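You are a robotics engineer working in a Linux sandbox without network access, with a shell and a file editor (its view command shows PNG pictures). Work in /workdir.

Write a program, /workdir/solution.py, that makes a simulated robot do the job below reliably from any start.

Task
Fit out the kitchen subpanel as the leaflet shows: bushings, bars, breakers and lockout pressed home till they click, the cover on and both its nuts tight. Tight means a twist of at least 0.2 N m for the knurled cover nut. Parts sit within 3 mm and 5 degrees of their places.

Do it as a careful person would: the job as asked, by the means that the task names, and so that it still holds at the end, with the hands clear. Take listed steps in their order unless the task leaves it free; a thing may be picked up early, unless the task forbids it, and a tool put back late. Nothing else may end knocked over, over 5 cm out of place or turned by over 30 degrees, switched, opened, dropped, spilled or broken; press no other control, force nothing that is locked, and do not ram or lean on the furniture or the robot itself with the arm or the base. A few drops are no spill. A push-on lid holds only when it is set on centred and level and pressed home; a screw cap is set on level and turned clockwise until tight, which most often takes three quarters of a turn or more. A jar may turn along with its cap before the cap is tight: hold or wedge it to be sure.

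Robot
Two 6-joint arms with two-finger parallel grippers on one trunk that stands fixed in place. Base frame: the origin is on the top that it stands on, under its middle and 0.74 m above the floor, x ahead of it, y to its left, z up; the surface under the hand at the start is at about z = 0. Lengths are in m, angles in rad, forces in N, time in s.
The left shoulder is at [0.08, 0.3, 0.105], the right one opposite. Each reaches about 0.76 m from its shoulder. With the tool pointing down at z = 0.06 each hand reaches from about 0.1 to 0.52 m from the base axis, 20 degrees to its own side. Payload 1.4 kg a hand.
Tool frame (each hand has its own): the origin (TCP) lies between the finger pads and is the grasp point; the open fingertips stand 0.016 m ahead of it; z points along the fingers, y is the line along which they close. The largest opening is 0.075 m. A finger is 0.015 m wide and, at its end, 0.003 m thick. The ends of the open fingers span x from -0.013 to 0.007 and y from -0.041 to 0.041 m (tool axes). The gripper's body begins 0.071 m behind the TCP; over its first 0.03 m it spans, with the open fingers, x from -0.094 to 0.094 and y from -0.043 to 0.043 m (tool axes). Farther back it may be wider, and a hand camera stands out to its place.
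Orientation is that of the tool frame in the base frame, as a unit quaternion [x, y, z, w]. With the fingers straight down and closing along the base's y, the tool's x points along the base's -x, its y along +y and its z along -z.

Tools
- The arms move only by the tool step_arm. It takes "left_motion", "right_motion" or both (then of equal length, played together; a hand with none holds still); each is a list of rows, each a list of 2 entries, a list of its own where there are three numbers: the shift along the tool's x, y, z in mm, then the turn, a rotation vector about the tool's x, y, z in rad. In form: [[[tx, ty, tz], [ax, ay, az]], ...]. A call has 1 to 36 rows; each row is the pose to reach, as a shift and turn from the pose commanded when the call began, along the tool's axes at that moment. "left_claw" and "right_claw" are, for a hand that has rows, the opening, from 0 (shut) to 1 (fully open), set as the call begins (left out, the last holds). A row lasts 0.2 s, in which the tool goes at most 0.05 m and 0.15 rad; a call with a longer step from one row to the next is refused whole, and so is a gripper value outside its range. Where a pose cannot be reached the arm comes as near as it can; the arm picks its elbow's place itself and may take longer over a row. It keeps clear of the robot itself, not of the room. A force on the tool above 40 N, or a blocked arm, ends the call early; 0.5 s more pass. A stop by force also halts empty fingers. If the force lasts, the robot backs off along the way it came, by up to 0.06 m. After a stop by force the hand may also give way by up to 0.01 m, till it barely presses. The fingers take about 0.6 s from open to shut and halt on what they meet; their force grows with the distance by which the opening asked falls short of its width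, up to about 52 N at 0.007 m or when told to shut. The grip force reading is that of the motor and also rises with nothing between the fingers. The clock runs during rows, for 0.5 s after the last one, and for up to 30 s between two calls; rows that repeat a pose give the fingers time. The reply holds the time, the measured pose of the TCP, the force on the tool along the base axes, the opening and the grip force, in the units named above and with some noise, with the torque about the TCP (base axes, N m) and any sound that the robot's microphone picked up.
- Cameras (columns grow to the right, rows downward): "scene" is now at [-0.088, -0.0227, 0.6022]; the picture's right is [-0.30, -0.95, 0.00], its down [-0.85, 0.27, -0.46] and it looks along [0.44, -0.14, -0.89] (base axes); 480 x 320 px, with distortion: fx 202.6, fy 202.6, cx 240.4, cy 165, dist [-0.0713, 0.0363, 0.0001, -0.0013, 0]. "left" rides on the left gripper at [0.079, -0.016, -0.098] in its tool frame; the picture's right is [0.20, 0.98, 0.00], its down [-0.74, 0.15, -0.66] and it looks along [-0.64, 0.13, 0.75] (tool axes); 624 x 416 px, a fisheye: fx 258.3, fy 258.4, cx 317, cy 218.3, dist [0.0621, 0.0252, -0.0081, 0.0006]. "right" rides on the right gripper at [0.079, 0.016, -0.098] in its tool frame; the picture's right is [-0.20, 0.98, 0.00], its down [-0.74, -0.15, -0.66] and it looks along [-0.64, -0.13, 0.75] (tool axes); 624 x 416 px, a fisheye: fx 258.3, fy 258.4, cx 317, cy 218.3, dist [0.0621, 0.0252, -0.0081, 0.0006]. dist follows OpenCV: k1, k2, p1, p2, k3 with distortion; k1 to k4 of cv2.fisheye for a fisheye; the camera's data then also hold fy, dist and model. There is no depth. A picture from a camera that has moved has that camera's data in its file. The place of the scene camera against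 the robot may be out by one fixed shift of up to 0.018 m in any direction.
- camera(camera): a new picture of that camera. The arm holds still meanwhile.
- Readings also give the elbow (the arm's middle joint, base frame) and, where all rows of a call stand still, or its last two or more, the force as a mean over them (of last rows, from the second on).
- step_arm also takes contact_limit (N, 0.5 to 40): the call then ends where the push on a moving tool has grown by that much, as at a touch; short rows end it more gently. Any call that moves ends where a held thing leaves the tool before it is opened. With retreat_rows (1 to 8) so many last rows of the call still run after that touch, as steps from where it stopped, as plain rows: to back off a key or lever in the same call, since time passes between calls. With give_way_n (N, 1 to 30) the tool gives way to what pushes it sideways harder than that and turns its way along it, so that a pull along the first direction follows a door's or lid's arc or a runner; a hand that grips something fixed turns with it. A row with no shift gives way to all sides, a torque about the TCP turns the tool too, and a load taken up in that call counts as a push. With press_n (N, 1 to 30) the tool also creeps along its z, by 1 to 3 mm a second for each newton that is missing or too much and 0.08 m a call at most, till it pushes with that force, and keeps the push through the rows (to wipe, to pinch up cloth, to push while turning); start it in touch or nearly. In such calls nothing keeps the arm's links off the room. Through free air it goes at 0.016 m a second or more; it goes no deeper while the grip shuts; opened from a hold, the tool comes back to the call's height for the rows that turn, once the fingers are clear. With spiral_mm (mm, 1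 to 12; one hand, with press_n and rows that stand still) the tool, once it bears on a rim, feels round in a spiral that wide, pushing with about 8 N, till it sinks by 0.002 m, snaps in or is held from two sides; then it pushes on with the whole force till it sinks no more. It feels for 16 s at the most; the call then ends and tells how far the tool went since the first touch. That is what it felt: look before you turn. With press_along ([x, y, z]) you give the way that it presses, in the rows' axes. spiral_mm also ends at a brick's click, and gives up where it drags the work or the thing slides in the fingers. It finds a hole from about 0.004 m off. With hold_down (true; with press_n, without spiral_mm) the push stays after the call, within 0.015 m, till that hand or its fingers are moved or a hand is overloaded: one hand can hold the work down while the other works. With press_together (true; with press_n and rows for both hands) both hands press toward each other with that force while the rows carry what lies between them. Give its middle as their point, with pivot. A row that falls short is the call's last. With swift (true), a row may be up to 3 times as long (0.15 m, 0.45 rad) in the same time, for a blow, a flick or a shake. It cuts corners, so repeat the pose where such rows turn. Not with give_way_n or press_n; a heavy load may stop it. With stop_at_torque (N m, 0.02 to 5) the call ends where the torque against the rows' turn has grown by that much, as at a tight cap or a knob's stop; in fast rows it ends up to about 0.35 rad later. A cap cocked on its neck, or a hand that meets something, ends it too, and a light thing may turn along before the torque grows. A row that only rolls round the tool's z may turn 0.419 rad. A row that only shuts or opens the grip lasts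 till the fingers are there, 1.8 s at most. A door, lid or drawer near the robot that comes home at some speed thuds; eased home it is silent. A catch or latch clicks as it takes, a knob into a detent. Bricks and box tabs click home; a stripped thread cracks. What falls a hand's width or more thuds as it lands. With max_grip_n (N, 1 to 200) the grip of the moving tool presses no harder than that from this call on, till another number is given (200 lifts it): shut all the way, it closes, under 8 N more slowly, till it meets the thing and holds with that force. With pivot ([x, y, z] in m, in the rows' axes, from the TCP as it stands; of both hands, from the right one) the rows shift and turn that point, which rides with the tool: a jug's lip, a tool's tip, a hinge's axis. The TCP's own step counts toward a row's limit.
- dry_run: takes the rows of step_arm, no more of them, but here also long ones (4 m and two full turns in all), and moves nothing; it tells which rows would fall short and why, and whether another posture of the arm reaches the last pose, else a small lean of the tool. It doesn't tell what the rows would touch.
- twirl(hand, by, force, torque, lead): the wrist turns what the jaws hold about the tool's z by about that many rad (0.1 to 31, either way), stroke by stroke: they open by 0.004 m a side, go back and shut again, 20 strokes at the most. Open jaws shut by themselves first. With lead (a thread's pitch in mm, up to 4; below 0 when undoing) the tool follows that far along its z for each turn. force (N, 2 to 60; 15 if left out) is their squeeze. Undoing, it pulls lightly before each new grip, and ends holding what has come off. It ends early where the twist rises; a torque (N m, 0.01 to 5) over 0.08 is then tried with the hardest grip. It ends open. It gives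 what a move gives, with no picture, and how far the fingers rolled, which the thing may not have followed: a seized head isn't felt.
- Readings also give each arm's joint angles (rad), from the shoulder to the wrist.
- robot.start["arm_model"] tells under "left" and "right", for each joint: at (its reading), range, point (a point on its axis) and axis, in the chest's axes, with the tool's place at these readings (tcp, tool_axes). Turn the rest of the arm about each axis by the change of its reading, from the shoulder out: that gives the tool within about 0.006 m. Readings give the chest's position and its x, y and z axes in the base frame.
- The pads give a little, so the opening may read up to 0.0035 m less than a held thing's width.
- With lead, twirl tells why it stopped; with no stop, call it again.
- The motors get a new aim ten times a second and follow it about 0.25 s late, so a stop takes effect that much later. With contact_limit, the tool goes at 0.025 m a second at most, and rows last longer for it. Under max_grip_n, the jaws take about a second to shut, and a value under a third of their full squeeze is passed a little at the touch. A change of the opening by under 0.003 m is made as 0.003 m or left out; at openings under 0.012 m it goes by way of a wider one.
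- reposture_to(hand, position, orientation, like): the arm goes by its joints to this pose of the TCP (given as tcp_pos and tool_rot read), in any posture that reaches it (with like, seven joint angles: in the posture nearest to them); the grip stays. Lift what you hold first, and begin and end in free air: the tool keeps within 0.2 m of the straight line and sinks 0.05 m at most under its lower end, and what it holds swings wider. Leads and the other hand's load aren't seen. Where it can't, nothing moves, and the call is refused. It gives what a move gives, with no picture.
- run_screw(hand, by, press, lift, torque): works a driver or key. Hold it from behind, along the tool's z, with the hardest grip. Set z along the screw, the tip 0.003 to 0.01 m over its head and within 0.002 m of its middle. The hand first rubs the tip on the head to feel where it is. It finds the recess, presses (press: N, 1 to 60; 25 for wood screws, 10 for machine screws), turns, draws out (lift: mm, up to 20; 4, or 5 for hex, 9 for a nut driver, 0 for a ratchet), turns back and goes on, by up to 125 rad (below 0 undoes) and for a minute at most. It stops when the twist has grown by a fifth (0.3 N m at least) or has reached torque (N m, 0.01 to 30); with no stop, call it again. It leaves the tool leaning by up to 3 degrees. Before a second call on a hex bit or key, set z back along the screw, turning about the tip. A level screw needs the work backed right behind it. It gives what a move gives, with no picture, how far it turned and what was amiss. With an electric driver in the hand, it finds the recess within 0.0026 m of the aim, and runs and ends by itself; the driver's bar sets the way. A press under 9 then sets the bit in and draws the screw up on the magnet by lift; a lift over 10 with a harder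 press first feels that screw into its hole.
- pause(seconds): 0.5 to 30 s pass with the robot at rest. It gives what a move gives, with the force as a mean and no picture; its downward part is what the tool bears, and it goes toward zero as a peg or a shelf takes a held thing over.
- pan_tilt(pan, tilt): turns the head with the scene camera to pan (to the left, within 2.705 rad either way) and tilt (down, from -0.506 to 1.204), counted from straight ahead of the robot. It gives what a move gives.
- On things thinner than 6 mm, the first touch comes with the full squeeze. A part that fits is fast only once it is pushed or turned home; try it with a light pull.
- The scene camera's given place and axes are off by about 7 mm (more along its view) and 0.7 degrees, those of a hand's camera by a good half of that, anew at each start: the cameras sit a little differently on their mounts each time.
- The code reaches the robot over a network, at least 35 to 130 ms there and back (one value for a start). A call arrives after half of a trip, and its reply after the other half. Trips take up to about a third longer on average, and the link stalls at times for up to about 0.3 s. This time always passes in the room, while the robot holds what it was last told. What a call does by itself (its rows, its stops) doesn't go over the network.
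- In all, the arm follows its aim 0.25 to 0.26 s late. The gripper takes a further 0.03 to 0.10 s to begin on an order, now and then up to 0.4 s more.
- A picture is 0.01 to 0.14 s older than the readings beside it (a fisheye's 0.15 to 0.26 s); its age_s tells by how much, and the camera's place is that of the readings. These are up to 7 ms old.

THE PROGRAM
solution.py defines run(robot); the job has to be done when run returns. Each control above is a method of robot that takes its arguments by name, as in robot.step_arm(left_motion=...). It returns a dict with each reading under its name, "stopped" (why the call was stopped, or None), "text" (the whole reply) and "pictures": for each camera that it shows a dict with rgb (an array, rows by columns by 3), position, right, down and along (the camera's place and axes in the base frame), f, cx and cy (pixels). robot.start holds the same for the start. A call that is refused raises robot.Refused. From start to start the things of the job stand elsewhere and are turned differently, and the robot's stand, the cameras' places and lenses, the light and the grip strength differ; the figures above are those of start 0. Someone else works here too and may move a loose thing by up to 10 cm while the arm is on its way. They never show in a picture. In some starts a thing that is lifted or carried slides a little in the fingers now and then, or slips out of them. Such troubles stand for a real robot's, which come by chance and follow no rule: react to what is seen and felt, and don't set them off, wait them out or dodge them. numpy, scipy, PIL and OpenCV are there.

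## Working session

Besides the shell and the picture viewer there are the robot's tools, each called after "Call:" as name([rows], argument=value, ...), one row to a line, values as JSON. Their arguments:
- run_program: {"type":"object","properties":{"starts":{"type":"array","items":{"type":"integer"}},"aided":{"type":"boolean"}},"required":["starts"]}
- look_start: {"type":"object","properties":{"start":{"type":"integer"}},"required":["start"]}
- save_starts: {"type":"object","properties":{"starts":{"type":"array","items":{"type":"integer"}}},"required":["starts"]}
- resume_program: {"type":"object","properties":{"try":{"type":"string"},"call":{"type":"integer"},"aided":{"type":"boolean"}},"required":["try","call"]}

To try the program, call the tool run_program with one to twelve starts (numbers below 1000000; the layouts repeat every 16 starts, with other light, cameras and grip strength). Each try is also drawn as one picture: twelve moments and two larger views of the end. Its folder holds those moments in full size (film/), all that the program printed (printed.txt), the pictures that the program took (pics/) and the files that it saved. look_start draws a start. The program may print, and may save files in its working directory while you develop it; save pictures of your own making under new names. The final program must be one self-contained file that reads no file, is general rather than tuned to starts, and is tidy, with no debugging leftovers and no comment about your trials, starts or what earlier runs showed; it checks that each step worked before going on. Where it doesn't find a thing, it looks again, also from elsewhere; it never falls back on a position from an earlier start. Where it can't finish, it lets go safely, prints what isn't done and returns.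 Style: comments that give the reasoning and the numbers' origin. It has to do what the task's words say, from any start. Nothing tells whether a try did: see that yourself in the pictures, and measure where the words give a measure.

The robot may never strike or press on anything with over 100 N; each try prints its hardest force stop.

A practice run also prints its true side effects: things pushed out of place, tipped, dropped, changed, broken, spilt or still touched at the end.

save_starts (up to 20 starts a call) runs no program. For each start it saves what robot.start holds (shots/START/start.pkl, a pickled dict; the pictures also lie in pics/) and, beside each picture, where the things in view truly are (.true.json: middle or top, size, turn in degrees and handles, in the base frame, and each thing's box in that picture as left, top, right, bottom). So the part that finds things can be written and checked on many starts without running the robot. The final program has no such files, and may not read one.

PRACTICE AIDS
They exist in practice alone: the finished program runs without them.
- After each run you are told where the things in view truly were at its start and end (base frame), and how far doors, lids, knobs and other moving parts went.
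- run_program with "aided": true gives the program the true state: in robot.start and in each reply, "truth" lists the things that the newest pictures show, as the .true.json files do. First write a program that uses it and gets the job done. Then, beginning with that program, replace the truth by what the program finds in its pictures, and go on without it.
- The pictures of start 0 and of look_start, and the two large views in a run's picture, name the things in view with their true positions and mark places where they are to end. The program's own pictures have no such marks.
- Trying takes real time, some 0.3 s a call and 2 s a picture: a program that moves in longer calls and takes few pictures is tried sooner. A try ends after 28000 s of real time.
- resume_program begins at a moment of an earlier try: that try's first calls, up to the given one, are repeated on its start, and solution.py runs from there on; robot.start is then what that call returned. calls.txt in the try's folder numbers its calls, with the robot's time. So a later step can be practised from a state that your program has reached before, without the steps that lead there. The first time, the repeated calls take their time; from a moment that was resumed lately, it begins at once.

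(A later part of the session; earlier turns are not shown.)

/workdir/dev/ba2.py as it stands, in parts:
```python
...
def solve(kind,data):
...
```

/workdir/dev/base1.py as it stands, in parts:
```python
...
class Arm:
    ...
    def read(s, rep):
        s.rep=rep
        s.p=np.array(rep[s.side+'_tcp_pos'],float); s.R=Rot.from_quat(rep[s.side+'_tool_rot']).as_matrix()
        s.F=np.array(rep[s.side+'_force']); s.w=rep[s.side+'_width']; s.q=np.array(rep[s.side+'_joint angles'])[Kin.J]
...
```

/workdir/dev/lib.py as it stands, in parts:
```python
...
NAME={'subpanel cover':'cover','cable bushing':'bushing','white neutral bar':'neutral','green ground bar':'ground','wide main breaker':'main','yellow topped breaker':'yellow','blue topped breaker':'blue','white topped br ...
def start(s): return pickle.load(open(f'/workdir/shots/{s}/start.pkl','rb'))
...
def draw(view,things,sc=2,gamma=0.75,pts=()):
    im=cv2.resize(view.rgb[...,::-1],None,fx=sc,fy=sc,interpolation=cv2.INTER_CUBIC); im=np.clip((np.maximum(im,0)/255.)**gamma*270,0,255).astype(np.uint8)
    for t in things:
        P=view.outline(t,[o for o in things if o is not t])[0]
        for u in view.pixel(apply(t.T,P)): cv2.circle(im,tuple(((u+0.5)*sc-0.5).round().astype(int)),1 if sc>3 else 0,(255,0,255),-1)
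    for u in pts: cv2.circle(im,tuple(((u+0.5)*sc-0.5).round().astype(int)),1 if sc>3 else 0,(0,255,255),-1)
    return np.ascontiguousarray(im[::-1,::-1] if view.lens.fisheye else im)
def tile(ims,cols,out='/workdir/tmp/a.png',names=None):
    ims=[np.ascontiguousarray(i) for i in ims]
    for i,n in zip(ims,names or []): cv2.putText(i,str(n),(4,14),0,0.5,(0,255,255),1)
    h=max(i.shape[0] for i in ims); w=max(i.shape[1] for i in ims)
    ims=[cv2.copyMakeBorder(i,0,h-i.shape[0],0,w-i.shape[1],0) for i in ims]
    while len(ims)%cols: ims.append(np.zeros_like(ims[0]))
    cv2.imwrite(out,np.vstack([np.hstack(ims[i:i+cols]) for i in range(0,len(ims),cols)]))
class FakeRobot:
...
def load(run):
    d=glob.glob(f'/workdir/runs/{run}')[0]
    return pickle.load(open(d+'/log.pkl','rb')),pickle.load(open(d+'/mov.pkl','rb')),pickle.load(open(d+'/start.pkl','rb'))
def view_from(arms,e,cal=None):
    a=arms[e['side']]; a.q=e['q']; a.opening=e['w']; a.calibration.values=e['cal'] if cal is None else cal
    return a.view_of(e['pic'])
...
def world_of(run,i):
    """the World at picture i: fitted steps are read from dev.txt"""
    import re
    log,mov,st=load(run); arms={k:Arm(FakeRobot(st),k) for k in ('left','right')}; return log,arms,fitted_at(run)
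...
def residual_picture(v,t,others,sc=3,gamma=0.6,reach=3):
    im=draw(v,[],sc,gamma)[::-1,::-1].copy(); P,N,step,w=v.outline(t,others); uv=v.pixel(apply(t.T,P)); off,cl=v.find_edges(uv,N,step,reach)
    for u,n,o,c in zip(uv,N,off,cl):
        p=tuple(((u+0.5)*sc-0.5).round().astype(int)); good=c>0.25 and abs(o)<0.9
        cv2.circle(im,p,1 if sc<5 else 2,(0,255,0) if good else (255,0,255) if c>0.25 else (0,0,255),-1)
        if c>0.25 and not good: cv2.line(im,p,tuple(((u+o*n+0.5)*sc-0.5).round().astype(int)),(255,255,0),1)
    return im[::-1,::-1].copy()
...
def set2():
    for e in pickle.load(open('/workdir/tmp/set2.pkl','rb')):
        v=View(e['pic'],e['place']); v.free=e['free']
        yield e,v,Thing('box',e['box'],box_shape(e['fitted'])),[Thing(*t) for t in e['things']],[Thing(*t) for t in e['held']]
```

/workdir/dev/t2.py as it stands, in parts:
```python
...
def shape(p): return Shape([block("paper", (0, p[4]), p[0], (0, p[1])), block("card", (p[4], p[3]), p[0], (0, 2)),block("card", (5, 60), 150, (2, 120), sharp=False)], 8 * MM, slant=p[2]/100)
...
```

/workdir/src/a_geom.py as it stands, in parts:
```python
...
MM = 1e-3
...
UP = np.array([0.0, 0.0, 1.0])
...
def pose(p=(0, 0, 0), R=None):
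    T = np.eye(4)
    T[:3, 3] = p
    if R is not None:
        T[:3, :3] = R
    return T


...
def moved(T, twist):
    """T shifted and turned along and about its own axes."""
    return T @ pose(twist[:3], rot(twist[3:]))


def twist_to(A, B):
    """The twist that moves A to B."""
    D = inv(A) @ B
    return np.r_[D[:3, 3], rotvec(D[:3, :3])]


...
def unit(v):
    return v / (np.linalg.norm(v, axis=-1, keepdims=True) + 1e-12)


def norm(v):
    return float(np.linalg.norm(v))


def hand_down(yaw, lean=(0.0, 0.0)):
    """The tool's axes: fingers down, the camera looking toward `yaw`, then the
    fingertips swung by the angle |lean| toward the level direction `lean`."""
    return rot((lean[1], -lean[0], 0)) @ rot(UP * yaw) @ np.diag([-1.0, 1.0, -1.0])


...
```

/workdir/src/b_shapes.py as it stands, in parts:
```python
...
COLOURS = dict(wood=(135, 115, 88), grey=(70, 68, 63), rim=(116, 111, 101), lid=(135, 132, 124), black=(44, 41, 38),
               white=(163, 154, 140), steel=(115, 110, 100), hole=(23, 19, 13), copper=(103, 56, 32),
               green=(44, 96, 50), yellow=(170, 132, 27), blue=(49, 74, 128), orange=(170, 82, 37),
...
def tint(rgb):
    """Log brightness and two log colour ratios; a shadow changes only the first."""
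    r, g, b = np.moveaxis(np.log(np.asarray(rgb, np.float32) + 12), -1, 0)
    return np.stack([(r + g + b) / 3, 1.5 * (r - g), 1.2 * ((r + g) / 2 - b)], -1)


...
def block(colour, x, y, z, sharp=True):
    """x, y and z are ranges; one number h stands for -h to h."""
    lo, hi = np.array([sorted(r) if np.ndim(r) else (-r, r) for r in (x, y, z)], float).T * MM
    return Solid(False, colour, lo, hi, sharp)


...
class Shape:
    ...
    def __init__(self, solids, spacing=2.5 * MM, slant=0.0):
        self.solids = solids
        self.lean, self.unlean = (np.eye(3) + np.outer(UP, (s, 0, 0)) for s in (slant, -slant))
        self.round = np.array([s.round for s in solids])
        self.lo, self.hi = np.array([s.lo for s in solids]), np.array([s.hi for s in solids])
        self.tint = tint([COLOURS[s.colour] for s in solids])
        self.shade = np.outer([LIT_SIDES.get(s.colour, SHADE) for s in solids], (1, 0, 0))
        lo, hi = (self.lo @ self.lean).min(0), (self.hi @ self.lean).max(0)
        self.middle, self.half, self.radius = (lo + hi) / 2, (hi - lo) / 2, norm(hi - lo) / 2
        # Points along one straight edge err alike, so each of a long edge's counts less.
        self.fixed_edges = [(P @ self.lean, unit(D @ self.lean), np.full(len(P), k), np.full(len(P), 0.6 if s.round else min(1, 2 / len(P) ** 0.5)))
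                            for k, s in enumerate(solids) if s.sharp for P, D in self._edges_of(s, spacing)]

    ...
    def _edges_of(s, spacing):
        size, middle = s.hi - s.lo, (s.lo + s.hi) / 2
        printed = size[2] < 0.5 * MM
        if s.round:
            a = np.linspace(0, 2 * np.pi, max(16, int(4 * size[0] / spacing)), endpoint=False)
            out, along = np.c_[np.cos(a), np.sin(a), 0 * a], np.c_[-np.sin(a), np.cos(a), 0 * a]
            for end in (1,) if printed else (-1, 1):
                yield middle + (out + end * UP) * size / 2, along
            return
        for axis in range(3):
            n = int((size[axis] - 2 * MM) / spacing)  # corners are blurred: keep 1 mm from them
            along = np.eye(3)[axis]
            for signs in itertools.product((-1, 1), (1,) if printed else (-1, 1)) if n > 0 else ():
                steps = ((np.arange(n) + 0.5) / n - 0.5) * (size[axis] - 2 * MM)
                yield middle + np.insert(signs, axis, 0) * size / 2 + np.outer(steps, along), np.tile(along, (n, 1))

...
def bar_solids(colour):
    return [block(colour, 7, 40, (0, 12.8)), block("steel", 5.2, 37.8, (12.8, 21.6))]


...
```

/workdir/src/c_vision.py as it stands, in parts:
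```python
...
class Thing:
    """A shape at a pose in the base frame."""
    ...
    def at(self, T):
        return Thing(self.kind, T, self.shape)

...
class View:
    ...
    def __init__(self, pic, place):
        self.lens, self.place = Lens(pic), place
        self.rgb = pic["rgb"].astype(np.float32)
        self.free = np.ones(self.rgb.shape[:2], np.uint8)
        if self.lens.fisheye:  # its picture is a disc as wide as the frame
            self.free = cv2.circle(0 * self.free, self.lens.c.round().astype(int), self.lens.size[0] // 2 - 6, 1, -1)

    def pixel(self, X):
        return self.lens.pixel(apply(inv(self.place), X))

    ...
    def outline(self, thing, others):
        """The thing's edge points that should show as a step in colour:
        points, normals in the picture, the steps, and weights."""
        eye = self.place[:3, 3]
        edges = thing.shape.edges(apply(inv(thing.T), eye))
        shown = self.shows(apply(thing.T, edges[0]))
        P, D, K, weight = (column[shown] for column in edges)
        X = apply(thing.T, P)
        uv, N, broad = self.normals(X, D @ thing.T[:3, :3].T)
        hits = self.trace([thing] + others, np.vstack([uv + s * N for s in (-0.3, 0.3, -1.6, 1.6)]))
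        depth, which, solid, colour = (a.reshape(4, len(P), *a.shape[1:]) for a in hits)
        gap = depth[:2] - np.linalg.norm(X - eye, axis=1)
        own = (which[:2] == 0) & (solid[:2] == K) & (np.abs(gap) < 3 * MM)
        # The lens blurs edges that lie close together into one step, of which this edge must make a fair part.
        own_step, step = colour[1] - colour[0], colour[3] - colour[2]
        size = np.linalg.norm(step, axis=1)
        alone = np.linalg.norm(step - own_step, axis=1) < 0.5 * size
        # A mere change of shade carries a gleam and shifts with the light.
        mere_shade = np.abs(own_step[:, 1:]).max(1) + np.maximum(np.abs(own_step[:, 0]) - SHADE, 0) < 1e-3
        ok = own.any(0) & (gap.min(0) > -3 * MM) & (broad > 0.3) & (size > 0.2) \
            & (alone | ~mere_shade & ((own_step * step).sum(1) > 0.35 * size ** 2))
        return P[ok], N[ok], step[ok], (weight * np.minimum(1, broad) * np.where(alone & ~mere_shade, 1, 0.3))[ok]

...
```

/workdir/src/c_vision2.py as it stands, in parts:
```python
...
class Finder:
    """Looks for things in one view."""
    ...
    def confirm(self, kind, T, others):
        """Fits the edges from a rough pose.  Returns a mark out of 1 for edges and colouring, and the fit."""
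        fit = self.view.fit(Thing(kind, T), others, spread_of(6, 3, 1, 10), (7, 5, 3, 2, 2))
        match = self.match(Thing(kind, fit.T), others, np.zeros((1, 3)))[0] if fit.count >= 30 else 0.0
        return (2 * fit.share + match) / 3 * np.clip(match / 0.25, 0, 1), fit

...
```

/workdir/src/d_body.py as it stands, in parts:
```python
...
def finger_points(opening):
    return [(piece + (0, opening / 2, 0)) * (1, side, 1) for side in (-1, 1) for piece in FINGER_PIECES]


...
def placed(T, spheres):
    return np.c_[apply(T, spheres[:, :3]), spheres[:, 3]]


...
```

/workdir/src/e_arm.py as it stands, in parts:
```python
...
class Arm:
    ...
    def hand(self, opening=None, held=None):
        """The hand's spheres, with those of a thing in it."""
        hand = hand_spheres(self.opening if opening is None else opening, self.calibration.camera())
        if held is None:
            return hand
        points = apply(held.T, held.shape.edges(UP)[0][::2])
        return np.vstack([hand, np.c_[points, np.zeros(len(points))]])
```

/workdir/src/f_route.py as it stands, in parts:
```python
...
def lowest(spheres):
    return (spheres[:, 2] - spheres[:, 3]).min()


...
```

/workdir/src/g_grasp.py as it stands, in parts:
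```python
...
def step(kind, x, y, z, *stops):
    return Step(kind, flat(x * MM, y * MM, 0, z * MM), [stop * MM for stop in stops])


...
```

```bash
cd /workdir && grep -E "left the tool|SLID|slipped" -B3 runs/0{08,09,10}*/dev.txt | grep -E "left the tool|held|gripped|hold|slipped" | cut -c6-190; python - <<'EOF'
import json
seen=set()
for s in (0,7):
  for c in ('scene','left','right'):
    for t in json.load(open(f'/workdir/shots/{s}/pics/000_{c}.true.json'))['things']:
        if t['name'] not in seen: seen.add(t['name']); print(t['name'],t['size'],t['foot_top_z'])
EOF
```

```text
010_start10/dev.txt-[360s p63 m140]   gripped 52.6 52.6 [1.4 0.1 0.1] [2.5 0.3 3.3]
010_start10/dev.txt-[360s p64 m140]     hold 0.93 212 [ 0.2 -0.6 -0.4  0.   0.2 -0.2]
010_start10/dev.txt-[366s p65 m141]     held 2170 0.27 [-0.7  1.1 -0.6] 0.73 [ 0.5  5.5 -0.9] 52.6
010_start10/dev.txt-[372s p66 m146]     held 2170 0.72 [ 0.4  5.6 -0.9] 0.72 [ 0.4  5.7 -0.9] 52.6
010_start7/dev.txt-[343s p65 m138]   gripped 52.6 52.6 [-1.   0.2  0.2] [ 4.7 -1.7  3.4]
010_start7/dev.txt-[343s p66 m138]     hold 0.66 211 [-2.2 -0.1 -0.3  0.   0.5  0. ]
010_start7/dev.txt-[349s p67 m139]     held 2196 0.28 [-0.5  0.2 -0.6] 0.75 [0.3 3.6 0.7] 52.6
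010_start7/dev.txt-[354s p68 m144]     held 2197 0.74 [0.4 3.5 0.8] 0.75 [0.3 3.6 0.7] 52.6
010_start7/dev.txt-[544s p90 m253]   gripped 11.2 11.4 [ 0.3 -1.   2.8] [ 4.5 -1.6  5.6]
010_start7/dev.txt-[544s p91 m253]     hold 0.83 96 [ 2.4  0.6  0.8 -0.1 -0.6  0.4]
010_start7/dev.txt:[546s p91 m254]   note right stopped in row 6 (right hand): the held thing left the tool; the commanded pose is now the measured one ['stopped in row 6 (right hand): 
010_start7/dev.txt:[546s p91 m254] TROUBLE the right arm was stopped: stopped in row 6 (right hand): the held thing left the tool; the commanded pose is now the measured one
010_start9/dev.txt-[427s p79 m175]   gripped 52.6 52.6 [0.7 0.4 0.5] [-5.5  1.4  0.8]
010_start9/dev.txt-[427s p80 m175]     hold 0.73 211 [-1.1 -0.1 -0.2  0.   0.3 -0.2]
010_start9/dev.txt:[430s p80 m176]   note right stopped in row 7 (right hand): the held thing left the tool; the commanded pose is now the measured one ['stopped in row 7 (right hand): 
010_start9/dev.txt:[430s p80 m176] TROUBLE the right arm was stopped: stopped in row 7 (right hand): the held thing left the tool; the commanded pose is now the measured one
010_start9/dev.txt-[490s p89 m213]   gripped 11.2 11.4 [0.1 0.1 2.2] [ 0.3 -0.8  6.3]
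010_start9/dev.txt-[490s p90 m213]     hold 0.86 94 [ 0.9  1.   0.7  0.  -0.6  0.2]
010_start9/dev.txt-[496s p91 m214]     held 786 0.34 [-0.5  1.5  1.2] 0.78 [0.2 3.  4. ] 11.2
010_start9/dev.txt-[502s p92 m219]     held 782 0.67 [0.2 3.2 3.7] 0.68 [0.3 3.  3.9] 11.2
010_start9/dev.txt-[505s p93 m223]     held 782 0.73 [0.2 3.2 3.8] 0.73 [0.1 3.4 3.7] 11.2
010_start9/dev.txt-[783s p126 m379]   gripped 13.9 13.2 [-0.5 -0.3  0.1] [2.3 6.2 0. ]
010_start9/dev.txt-[783s p127 m379]     hold 0.9 756 [-1.2  0.3 -1.  -0.6 -0.3  0.1]
010_start9/dev.txt-[790s p128 m380]     held 4988 0.64 [ 0.1  2.  -0.1] 0.80 [ 0.5  2.3 -0.2] 13.6
010_start9/dev.txt-[795s p129 m385]     held 4984 0.81 [ 0.5  2.3 -0.2] 0.81 [ 0.5  2.2 -0.2] 13.6
subpanel cover [0.28, 0.21, 0.03] [0.0, 0.03]
cable bushing [0.03, 0.03, 0.021] [0.0, 0.021]
white neutral bar [0.08, 0.014, 0.022] [0.0, 0.022]
green ground bar [0.08, 0.014, 0.022] [0.0, 0.022]
wide main breaker [0.053, 0.076, 0.067] [0.0, 0.067]
yellow topped breaker [0.025, 0.076, 0.067] [0.0, 0.067]
blue topped breaker [0.025, 0.076, 0.067] [0.0, 0.067]
white topped breaker [0.025, 0.076, 0.067] [0.0, 0.067]
knurled cover nut [0.026, 0.026, 0.014] [0.0, 0.014]
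```

```bash
cd /workdir/dev && ls ../shots; cat t9.py; python - <<'EOF'
from lib import *
for s in sorted(map(int,os.listdir('/workdir/shots'))):
    th={}
    for c in ('scene','left','right'):
        for t in json.load(open(f'/workdir/shots/{s}/pics/000_{c}.true.json'))['things']:
            th[(t['name'],tuple(t['centre']))]=t['yaw']
    out=[]
    for (n,c),y in th.items():
        r=[math.hypot(c[0]-0.06,c[1]-b) for b in (0.3,-0.3)]
        if min(r)>0.57 and n!='leaflet': out.append(f"{NAME.get(n,n)} ({c[0]:.3f},{c[1]:.3f}) L{r[0]:.3f} R{r[1]:.3f}")
    print(s,'; '.join(out))
EOF
```

```text
0
1
10
11
12
13
14
15
2
3
4
5
6
7
8
9
exec(open('/workdir/dev/lib.py').read())
import functools
for s in range(16):
    st=start(s); arms={k:Arm(FakeRobot(st),k) for k in ('left','right')}; R=arms['right']
    p=st['pictures']['scene']; v=View(p,camera_place(p)); F=Finder(v)
    sc,T=max((c for patch in F.patches('box',[],3) for c in F.poses_at('box',patch,[],np.arange(-36,37,6)*DEG)),key=lambda c:c[0])
    T=v.fit(Thing('box',T),[],spread_of(15,2,0.7,5),(4,3,2,2)).T; box=Thing('box',flat(*T[:2,3],yaw_of(T)))
    leaf=Thing('leaflet',F.leaflet(box)[1]); fixed=[box,leaf,Thing('mast',np.eye(4))]+[Thing('pedestal',pose(a.chain.base)) for a in arms.values()]
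    loose=truth(s); out=[]; t0=time.time()
    for stp in STEPS[:-1]:
        c=[]
        memo={}
        def then(g):
            key=(g.hold.round(5).tobytes() if MARKS[stp.kind].period else round(g.cost,3)*np.sign(g.hold[2,0]))
            if key not in memo: memo[key]=best_place(R,stp.kind,g.hold,g.grip,same_places(stp.kind,box.T@stp.seat),fixed,stp.stops[-1])[0]
            return memo[key] if stp.kind!='nut' or g.cost==0 else np.inf
        parts=[t for t in loose if t.kind==stp.kind]
        if not parts: out.append('?'); continue
        for part in parts:
            g=best_grasp(R,part,fixed+[t for t in loose if t is not part],then)
            if g: c.append((g.cost,g,part))
        if c:
            _,g,part=min(c,key=lambda a:a[0]); out.append(f"{stp.kind[:3]}{GRIPS[stp.kind].index(g.grip)}:{tilt_of(g.hold@np.diag([1,-1,-1,1])):.1f}/{norm(twist_to(g.hold,g.reach)[3:]):.1f}".replace('0.0/0.0','').replace('0.','.'))
        else:
            part=parts[0]; gs=[best_grasp(a,part,fixed+[t for t in loose if t is not part]) for a in arms.values()]
            out.append(f"[{stp.kind[:3]} "+' '.join(f"{tilt_of(g.hold@np.diag([1,-1,-1,1])):.1f}/{norm(twist_to(g.hold,g.reach)[3:]):.1f}".replace('0.','.') if g else '-' for g in gs)+(f" r={min(norm((part.T[:3,3]-a.chain.base)) for a in arms.values()):.3f}" if not any(gs) else '')+']')
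        loose.remove(part); fixed.append(Thing(stp.kind,box.T@stp.seat))
    print(s,' '.join(out),round(time.time()-t0))
0 nut (0.580,0.051) L0.577 R0.627; nut (0.652,0.069) L0.635 R0.698
1 neutral (0.551,0.000) L0.575 R0.575; nut (0.591,0.021) L0.600 R0.620
2 
3 nut (0.649,0.005) L0.659 R0.663
4 nut (0.600,0.038) L0.600 R0.637; nut (0.675,0.028) L0.672 R0.697
5 nut (0.664,0.026) L0.663 R0.686
6 nut (0.596,-0.024) L0.626 R0.603
7 nut (0.595,-0.028) L0.628 R0.600
8 ground (0.565,0.031) L0.572 R0.604
9 nut (0.606,0.035) L0.607 R0.641
10 
11 nut (0.607,-0.021) L0.634 R0.614
12 nut (0.677,0.020) L0.678 R0.695
13 nut (0.620,0.009) L0.631 R0.640
14 nut (0.619,0.015) L0.627 R0.642
15 nut (0.602,0.071) L0.588 R0.657
```

```bash
cd /workdir/dev && cat > t16.py <<'EOF'
from lib import *
a=Arm(FakeRobot(start(0)),'left'); c=a.chain; print(c.links,c.shoulder,c.wrist,c.low,c.high)
def maxr(R,p,z,el=-0.36):
    best=0
    for r in np.arange(0.55,0.8,0.002):
        T=pose(np.array([0.06+r,0.3,z])-R@p,R); q=c.solve(T)
        if min((q-c.low).min(),(c.high-q).min())>0.06 and q[2]<el: best=r; bq=q
    return best
for lean in (0.6,0.7,0.78,0.85,0.9,1.0,1.1,1.2):
    out=[]
    for roll,op in ((0,0.04),(0.8,0.0),(0.8,0.075),(1.57,0.0),(1.57,0.075),(1.95,0.0),(1.95,0.075),(-1.95,0.0),(-1.95,0.075)):
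        R=hand_down(roll,(lean,0)); h=a.hand(op); f=np.vstack(finger_points(op)); tips=f[f[:,2]>0.014]
        p=tips[(tips@R.T)[:,2].argmin()]
        s=placed(pose(-R@p+UP*0.008,R),h); low=lowest(s[len(f):]); lf=lowest(s[:len(f)])
        out.append(f"{maxr(R,p,0.008):.3f}/{low*1000:3.0f}/{lf*1000:1.0f}")
    print(lean,' '.join(out), round(maxr(R,p,0.008,-0.2),3))
EOF
python t16.py
```

```text
[0.264 0.252 0.074] [0.02  0.105] [-0.044  0.    -0.166] [-3.019 -0.489 -2.814 -0.205 -1.536 -2.06 ] [2.583 3.107 0.205 2.866 1.536 2.059]
0.6 0.608/ 42/8 0.622/ 56/8 0.596/ 71/8 0.654/ 44/8 0.618/ 65/8 0.668/ 29/8 0.634/ 49/8 0.668/ 29/8 0.634/ 49/8 0.64
0.7 0.636/ 28/8 0.648/ 47/8 0.622/ 64/8 0.678/ 33/8 0.644/ 57/8 0.692/ 17/8 0.660/ 39/8 0.692/ 17/8 0.660/ 39/8 0.666
0.78 0.656/ 17/8 0.666/ 39/8 0.644/ 58/8 0.696/ 24/8 0.664/ 51/8 0.708/  6/8 0.678/ 31/8 0.708/  6/8 0.678/ 31/8 0.684
0.85 0.672/  8/8 0.684/ 32/8 0.662/ 53/8 0.710/ 17/8 0.680/ 45/8 0.722/ -3/8 0.694/ 23/8 0.722/ -3/8 0.694/ 23/8 0.7
0.9 0.684/  1/8 0.694/ 28/8 0.674/ 49/8 0.720/ 11/8 0.692/ 40/8 0.732/ -9/8 0.704/ 18/8 0.732/ -9/8 0.704/ 18/8 0.71
1.0 0.708/-14/8 0.716/ 17/8 0.698/ 40/8 0.736/ -0/8 0.712/ 31/8 0.746/-22/8 0.724/  7/8 0.746/-22/8 0.724/  7/8 0.73
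1.1 0.728/-28/8 0.734/  5/8 0.720/ 29/8 0.752/-12/8 0.732/ 22/8 0.760/-35/-2 0.740/ -4/-2 0.760/-35/-2 0.740/ -4/-2 0.746
1.2 0.744/-42/8 0.750/ -7/8 0.738/ 18/8 0.762/-23/8 0.748/ 12/8 0.768/-47/-12 0.754/-15/-12 0.768/-47/-12 0.754/-15/-12 0.76
```

```bash
cd /workdir/dev && cat t13.py mkset2.py; cat ../runs/010_start*/dev.txt | grep -E "(pick|see|hold|TROUBLE|new).*(neutral|ground)" | cut -c1-130 | head -50
```

```text
exec(open('/workdir/dev/lib.py').read())
ims=[]
for run,i,kind in [a.split(':') for a in sys.argv[1:]]:
    i=int(i); log,arms,fitted=world_of(run,i); e=log[i]; v=view_from(arms,e); a=arms[e['side']]
    things=[Thing(*t) for t in e['things']]; t=min((t for t in things if t.kind==kind),key=lambda t:norm(t.middle-a.T[:3,3])); others=[o for o in things if o is not t]
    mark,f=Finder(v).refind(t,others); print(run,i,kind,'outline',len(v.outline(t,others)[0]),'mark',round(mark,2),f and (round(f.share,2),f.count,(twist_to(t.T,f.T)*TW).round(1)))
    sc=5; im=residual_picture(v,t.at(f.T) if f else t,others,sc,0.7)[::-1,::-1]; c=(v.pixel(t.middle)*sc).astype(int); ims.append(im[max(0,c[1]-330):c[1]+330,max(0,c[0]-160):c[0]+160][::-1,::-1])
tile(ims,6)
# pictures of the right hand with the box and the part at work, refitted
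exec(open('/workdir/dev/lib.py').read())
out=[]
for run in sys.argv[1:]:
    log,arms,fitted=world_of(run,0)
    for i,e in enumerate(log):
        if e['name']=='cal' or not e['things']: continue
        v=view_from(arms,e); a=arms[e['side']]; w=box_at(log,arms,fitted,i+(e['name']=='check'))
        things=[Thing(*t) for t in e['things'][1:]]
        held=[Thing(e['held'][0],a.T@e['held'][1])] if e['held'] else []
        out.append(dict(run=run,i=i,name=e['name'],pic=e['pic'],place=v.place,free=v.free,box=w.box.T,fitted=[k for p,k in fitted if p<=i+(e['name']=='check')],things=[(t.kind,t.T) for t in things],held=[(t.kind,t.T) for t in held],tcp=a.T))
pickle.dump(out,open('/workdir/tmp/set2.pkl','wb')); print(len(out))
[43s p8 m10]     new ground [ 0.469  0.198 -0.002] -1
[43s p8 m10]     new neutral [ 0.446  0.101 -0.002] 19
[246s p38 m89]   pick right neutral 75 [ 2.7 -0.5  3.5  0.   0.   0.6] z -0.9 cost 0.73 lean 0.15 0.1
[249s p39 m90]   pick right neutral 21 [ 1.1  0.9  1.8  0.   0.  -0.1] z 1.0 cost 0.73 lean 0.15 0.1
[251s p40 m91]   pick right neutral 75 [ 0.5 -2.5 -0.   0.   0.  -0.3] z 0.9 cost 0.87 lean 0.3 0.1
[253s p41 m92]   pick right neutral 21 [ 0.8  2.5  3.   0.   0.  -0. ] z 3.9 cost 0.87 lean 0.3 0.1
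[288s p45 m109] TROUBLE the neutral doesn't go in
[306s p48 m116] TROUBLE the neutral isn't where it was
[312s p51 m119] TROUBLE the neutral isn't where it was
[328s p54 m123] TROUBLE the ground isn't where it was
[334s p57 m126] TROUBLE the ground isn't where it was
[339s p60 m129] TROUBLE the ground isn't where it was
[643s p101 m289]     see ground 0.46 0.95 93 0.27 [-3.2 -2.4  4.5  0.2 -0.1 -0.4]
[63s p12 m15]     new ground [0.538 0.123 0.002] 20
[63s p12 m15]     new neutral [0.458 0.027 0.003] -21
[253s p43 m96] TROUBLE the neutral isn't where it was
[258s p46 m99] TROUBLE the neutral isn't where it was
[263s p49 m102] TROUBLE the neutral isn't where it was
[278s p52 m106]   pick left ground 75 [ 0.7 -7.4  5.3  0.   0.  -0.7] z -2.4 cost 1.08 lean 0.2 0.0
[280s p53 m107]   pick left ground 21 [ 0.2 -2.6  4.4  0.   0.  -0.2] z 2.0 cost 1.08 lean 0.2 0.0
[318s p56 m124] TROUBLE the ground isn't where it was
[323s p59 m127] TROUBLE the ground isn't where it was
[328s p62 m130] TROUBLE the ground isn't where it was
[629s p105 m300]     see ground 0.04 0.79 42 0.18 [-2.2  1.   9.   0.3 -0.  -1. ]
[746s p120 m347]     see ground 0.24 0.6 171 0.15 [-5.8  3.7 -4.3 -0.1  2.2 -0.3]
[40s p8 m10]     new neutral [ 0.306  0.042 -0.001] -30
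[45s p9 m11]     new ground [ 0.538  0.136 -0.004] -25
[50s p11 m13]     see neutral 0.49 0.38 99 0.38 [-8.9  0.4 -3.2 -0.   0.  -1.9]
[204s p36 m79]     see neutral 0.28 0.24 96 0.39 [ 9.1  3.8  1.3 -0.1  0.   6.9]
[301s p56 m122]     new neutral [ 0.488 -0.052 -0.002] 22
[306s p57 m123]     see neutral 0.0 0.95 19 0.21 [-3.6  1.4 -1.5 -0.6 -0.   2.1]
[306s p57 m123] TROUBLE the neutral isn't where it was
[316s p60 m126]   pick right neutral 75 [ 1.1  0.5 -1.3  0.   0.   0.6] z -3.2 cost 0.24 lean 0.0 0.0
[318s p61 m127]   pick right neutral 21 [-0.8 -1.5 -1.3  0.   0.  -0.2] z -4.5 cost 0.24 lean 0.0 0.0
[358s p65 m145]     see ground 0.45 0.56 126 0.21 [ -6.9 -19.2  -0.9  -0.   -0.6  -0.3]
[358s p65 m145] TROUBLE the ground isn't where it was
[368s p68 m148]   pick left ground 75 [-2.   4.3  2.8  0.   0.   0.3] z -3.0 cost 1.24 lean 0.0 0.1
[370s p69 m149]   pick left ground 21 [ 1.7 -1.4  1.7  0.   0.  -0.4] z -1.4 cost 1.24 lean 0.0 0.1
[406s p72 m164]   pick right ground 75 [-5.5 -1.7  0.2  0.   0.   0.2] z -0.7 cost 0.26 lean 0.0 0.0
[408s p73 m165]     see ground 0.45 0.57 170 0.16 [ 0.8  2.6  1.1 -0.5  0.2 -0.2]
[408s p73 m165] TROUBLE the ground isn't where it was
[413s p76 m168] TROUBLE the ground isn't where it was
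[729s p120 m345]     see ground 0.0 0.71 81 0.41 [-4.6 -0.6 -1.5 -0.1  0.6  2.9]
[833s p134 m402]     see ground 0.23 0.86 179 0.19 [ 5.7  3.1 -1.7 -0.1 -0.7  0.2]
[853s p135 m408]     see ground 0.47 0.9 75 0.19 [ 0.1  0.2  0.2 -0.  -0.4 -0.2]
```

```bash
cd /workdir/dev && cat > t17.py <<'EOF'
from lib import *
ims=[]
for run,i,kind in [a.split(':') for a in sys.argv[2:]]:
    i=int(i); log,arms,fitted=world_of(run,i); e=log[i]; v=view_from(arms,e); a=arms[e['side']]
    things=[Thing(*t) for t in e['things']]+([Thing(e['held'][0],a.T@e['held'][1])] if e['held'] else []); t=min((t for t in things if t.kind==kind),key=lambda t:norm(t.middle-a.T[:3,3]))
    sc=int(sys.argv[1]); im=draw(v,[],sc,0.8)[::-1,::-1]; c=(v.pixel(t.middle)*sc).astype(int); ims.append(im[max(0,c[1]-330):c[1]+330,max(0,c[0]-170):c[0]+170][::-1,::-1])
tile(ims,5)
EOF
python t17.py 5 010_start10:38:neutral 010_start7:42:neutral 010_start7:52:ground 010_start9:72:ground 010_start9:60:neutral
```

```text
(no output)
```

View /workdir/tmp/a.png

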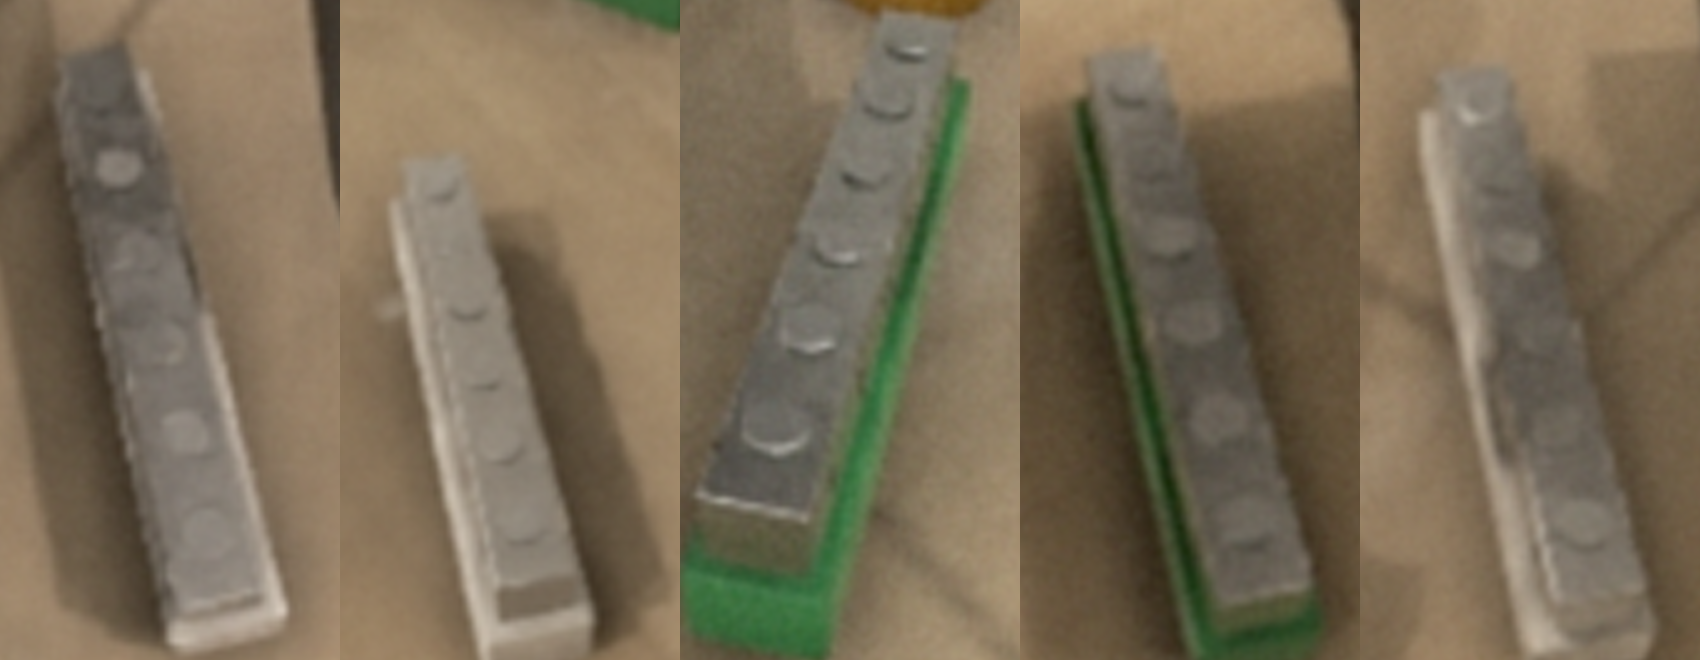

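```bash
cd /workdir && python - <<'EOF'
import re
p='src/c_vision.py'; s=open(p).read()
s=s.replace('''        self.rgb = pic["rgb"].astype(np.float32)
''','''        self.rgb = pic["rgb"].astype(np.float32)
        self.light = tint(cv2.GaussianBlur(self.rgb, (0, 0), 0.8))[..., 0]
''')
s=s.replace('''        size = np.linalg.norm(step, axis=1)
        alone = np.linalg.norm(step - own_step, axis=1) < 0.5 * size
''','''        alone = np.linalg.norm(step - own_step, axis=1) < 0.5 * np.linalg.norm(step, axis=1)
''')
s=s.replace('''        ok = own.any(0) & (gap.min(0) > -3 * MM) & (broad > 0.3) & (size > 0.2) \\
            & (alone | ~mere_shade & ((own_step * step).sum(1) > 0.35 * size ** 2))
        return P[ok], N[ok], step[ok], (weight * np.minimum(1, broad) * np.where(alone & ~mere_shade, 1, 0.3))[ok]
''','''        ok = own.any(0) & (gap.min(0) > -3 * MM) & (broad > 0.3) & (np.linalg.norm(step, axis=1) > 0.17) \\
            & (alone | ~mere_shade & ((own_step * step).sum(1) > 0.35 * (step ** 2).sum(1)))
        # Bare metal mirrors the room, so only the picture can tell on which side of its edge it is brighter.
        shiny = thing.shape.shiny[K] & ok
        if shiny.any():
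            before, after = (map_coordinates(self.light, (uv + s * N)[shiny].T[::-1], order=1, mode="nearest") for s in (-2, 2))
            step[shiny, 0] = after - before
            step[shiny] = unit(step[shiny]) * np.maximum(np.linalg.norm(step[shiny], axis=1, keepdims=True), 0.25)
        return P[ok], N[ok], step[ok], (weight * np.minimum(1, broad) * np.where(alone & (shiny | ~mere_shade), 1, 0.3))[ok]
''')
open(p,'w').write(s)
p='src/b_shapes.py'; s=open(p).read()
s=s.replace('''        self.round = np.array([s.round for s in solids])
''','''        self.round, self.shiny = np.array([s.round for s in solids]), np.array([s.colour == "mirror" for s in solids])
''')
s=s.replace('steel=(115, 110, 100), ','steel=(115, 110, 100), mirror=(115, 110, 100), ')
s=s.replace('block("steel", 5.2, 37.8','block("mirror", 5.2, 37.8')
s=s.replace("n = int((size[axis] - 2 * MM) / spacing)  # corners","n = math.ceil((size[axis] - 3 * MM) / spacing * (2 if size[axis] < 15 * MM else 1))  # corners")
open(p,'w').write(s)
EOF
cd dev && cat > t18.py <<'EOF'
from lib import *
# all near pictures of a kind: refind from offsets along its length
kinds=sys.argv[1].split(','); ims=[]; names=[]; rows=[]
for e,v,box,things,held in set2():
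    if e['name'] not in('pick',): continue
    for t in things+held:
        if t.kind not in kinds or norm((t.middle-e['tcp'][:3,3])[:2])>0.035: continue
        others=[box]+[o for o in things+held if o is not t]; F=Finder(v); res=[]
        for dy in (-8,-4,0,4,8):
            m,f=F.confirm(t.kind,moved(t.T,np.array([0,dy*MM,0,0,0,0])),others); res.append((m,f))
        m,f=max(res,key=lambda r:r[0])
        print(e['run'][4:],e['i'],t.kind,'h',round(e['tcp'][2,3]*1000),f'{m:.2f} {f.share:.2f} {f.count} z {f.T[2,3]*1000:.1f} |',' '.join(f"{m:.2f}:{twist_to(f.T,g.T)[1]*1000:.1f},{twist_to(f.T,g.T)[2]*1000:.1f}" for m,g in res))
        sc=4; im=residual_picture(v,t.at(f.T),others,sc,0.8)[::-1,::-1]; c=(v.pixel(t.middle)*sc).astype(int); ims.append(im[max(0,c[1]-330):c[1]+280,max(0,c[0]-110):c[0]+110][::-1,::-1]); names.append(f"{e['run'][9:]}:{e['i']}")
k=int(sys.argv[2]) if len(sys.argv)>2 else 0
tile(ims[k:k+16],8,names=names[k:k+16])
EOF
python t18.py neutral,ground
```

```text
start7 42 neutral h 110 0.76 0.81 90 z -12.0 | 0.50:-7.2,6.4 0.76:0.0,0.0 0.51:-3.9,9.6 0.47:2.7,12.4 0.35:3.2,11.1
start7 45 neutral h 108 0.75 0.79 91 z -11.7 | 0.48:-7.0,6.3 0.75:0.0,0.0 0.51:-3.7,9.2 0.35:4.0,10.2 0.45:4.4,9.5
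start7 48 neutral h 109 0.74 0.79 92 z -11.5 | 0.53:-7.2,6.3 0.74:0.0,0.0 0.54:-4.1,10.0 0.44:3.8,10.2 0.44:3.3,11.4
start7 51 ground h 98 0.71 0.80 156 z -8.8 | 0.71:0.0,0.0 0.47:6.0,1.4 0.17:11.2,0.8 0.09:13.6,1.3 0.10:13.7,1.3
start7 52 ground h 48 0.68 0.80 173 z 1.6 | 0.67:-0.0,-0.0 0.68:0.0,0.0 0.20:6.7,4.2 0.15:7.0,-1.8 0.00:13.0,-1.1
start7 53 ground h 35 0.65 0.76 92 z 2.4 | 0.06:-9.8,1.6 0.28:-10.0,-3.9 0.65:0.0,0.0 0.64:-0.8,-0.2 0.13:6.4,0.5
start7 55 ground h 106 0.57 0.84 66 z 1.0 | 0.03:-6.5,-3.1 0.54:-0.1,0.1 0.57:0.0,0.0 0.56:-0.1,0.2 0.33:7.3,-10.9
start7 58 ground h 105 0.59 0.90 66 z 1.7 | 0.04:-6.4,-4.3 0.55:-0.0,0.0 0.56:-0.0,0.1 0.59:0.0,0.0 0.34:7.7,-11.4
start7 61 ground h 104 0.51 0.79 66 z 1.3 | 0.00:-8.1,12.0 0.48:-0.0,0.0 0.51:0.0,0.0 0.49:-0.0,0.0 0.35:7.8,-11.6
start9 56 neutral h 106 0.60 0.74 66 z -3.5 | 0.16:-7.6,1.8 0.57:-8.1,-12.5 0.60:0.1,0.4 0.60:0.0,0.0 0.11:6.3,10.0
start9 59 neutral h 106 0.87 0.89 170 z -3.3 | 0.63:-6.2,8.0 0.75:-6.2,8.5 0.87:-0.0,0.0 0.87:0.0,0.0 0.69:4.6,1.1
start9 60 neutral h 52 0.81 0.84 157 z -4.7 | 0.55:-7.5,8.7 0.67:-3.1,3.4 0.81:0.0,0.0 0.69:4.1,-4.0 0.58:8.3,1.9
start9 61 neutral h 28 0.68 0.79 89 z -2.9 | 0.29:-8.8,0.4 0.06:-8.5,6.9 0.68:0.0,0.0 0.57:4.6,-1.8 0.52:7.0,-1.6
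start9 64 ground h 105 0.00 0.30 171 z -1.5 | 0.00:0.0,0.0 0.00:0.1,0.0 0.00:7.1,-1.3 0.00:10.9,-5.0 0.00:11.0,-4.7
start9 67 ground h 99 0.70 0.92 138 z -2.6 | 0.00:-10.5,-4.2 0.07:-7.1,-3.6 0.69:-0.0,0.1 0.69:-0.0,0.0 0.70:0.0,0.0
start9 68 ground h 49 0.72 0.94 162 z -1.3 | 0.03:-7.8,-0.2 0.71:-0.0,0.0 0.72:0.0,0.0 0.62:3.9,-3.4 0.15:10.1,-0.7
start9 69 ground h 29 0.48 0.78 85 z -0.6 | 0.00:-8.9,-2.1 0.03:-3.2,-3.6 0.48:0.0,0.0 0.36:0.7,-0.6 0.08:8.7,-7.3
start9 71 ground h 106 0.48 0.72 85 z -1.1 | 0.34:-4.7,-6.6 0.48:0.0,0.0 0.44:3.2,4.5 0.48:2.5,-0.1 0.04:10.7,0.0
start9 72 ground h 53 0.44 0.66 157 z 3.5 | 0.30:-14.2,-14.4 0.36:-8.8,-9.1 0.44:0.0,0.0 0.42:0.2,0.3 0.10:4.2,-4.5
start9 75 ground h 106 0.51 0.79 79 z 2.7 | 0.43:-3.1,-4.7 0.47:-3.1,-4.7 0.51:0.0,0.0 0.51:0.1,0.1 0.02:7.9,-0.6
start10 37 neutral h 103 0.88 0.94 109 z 0.7 | 0.79:-4.7,-9.0 0.88:0.0,0.0 0.87:0.0,0.0 0.87:-0.5,-1.0 0.64:8.6,-3.6
start10 38 neutral h 54 0.67 0.82 153 z -0.1 | 0.52:-5.1,1.1 0.64:-0.0,0.1 0.67:0.0,0.0 0.27:4.2,6.2 0.17:4.0,5.9
start10 39 neutral h 106 0.74 0.74 135 z 1.2 | 0.73:-0.0,-0.2 0.74:0.0,0.0 0.73:0.0,-0.1 0.63:2.2,5.1 0.50:6.9,1.0
start10 40 neutral h 55 0.64 0.74 128 z 1.5 | 0.31:-10.3,1.6 0.63:-0.2,-0.3 0.64:0.0,0.0 0.63:0.1,0.3 0.50:5.4,1.3
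start10 41 neutral h 36 0.66 0.94 57 z 2.1 | 0.20:-6.4,-0.8 0.46:-4.3,-0.3 0.66:0.0,0.0 0.58:0.0,0.1 0.14:4.8,1.5
start10 47 neutral h 111 0.86 0.95 42 z 3.7 | 0.36:-10.0,0.4 0.86:0.0,0.0 0.86:0.2,0.4 0.86:0.3,0.8 0.60:3.7,8.7
start10 50 neutral h 110 0.89 0.96 42 z 0.6 | 0.42:-8.6,0.4 0.89:0.0,0.0 0.89:0.2,0.4 0.88:0.4,0.8 0.35:8.4,0.7
start10 53 ground h 104 0.57 0.89 67 z -2.4 | 0.42:-2.3,-3.2 0.57:-0.0,-0.1 0.57:0.0,0.0 0.12:4.2,-1.5 0.00:9.8,-1.9
start10 56 ground h 103 0.62 0.86 77 z -2.8 | 0.27:-6.5,-9.4 0.60:0.0,-0.0 0.62:0.0,0.0 0.14:5.5,7.8 0.00:9.7,-1.8
start10 59 ground h 104 0.68 0.93 120 z -2.9 | 0.30:-6.4,-7.9 0.67:-0.1,-0.1 0.67:-0.0,-0.1 0.68:0.0,0.0 0.01:9.2,-2.0
start10 36 neutral h 106 0.81 0.83 60 z -2.0 | 0.63:-4.9,-1.5 0.81:0.0,0.0 0.67:2.8,4.3 0.70:3.1,4.8 0.61:9.2,0.4
start10 37 neutral h 51 0.66 0.75 153 z -2.5 | 0.54:-5.3,1.2 0.63:0.1,0.4 0.66:0.0,0.0 0.44:4.3,5.6 0.39:7.2,2.4
start10 38 neutral h 104 0.78 0.80 142 z -0.3 | 0.65:-5.2,-0.8 0.77:-0.0,-0.0 0.77:-0.0,0.0 0.78:0.0,0.0 0.65:2.2,5.1
start10 39 neutral h 55 0.64 0.79 124 z 0.8 | 0.39:-11.7,0.5 0.52:-5.5,0.5 0.64:0.0,0.0 0.63:0.2,0.4 0.39:3.4,6.2
start10 40 neutral h 32 0.63 0.81 51 z -2.7 | 0.23:-2.9,4.0 0.63:0.0,0.0 0.60:1.3,1.9 0.60:1.3,2.0 0.07:8.5,-0.6
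```

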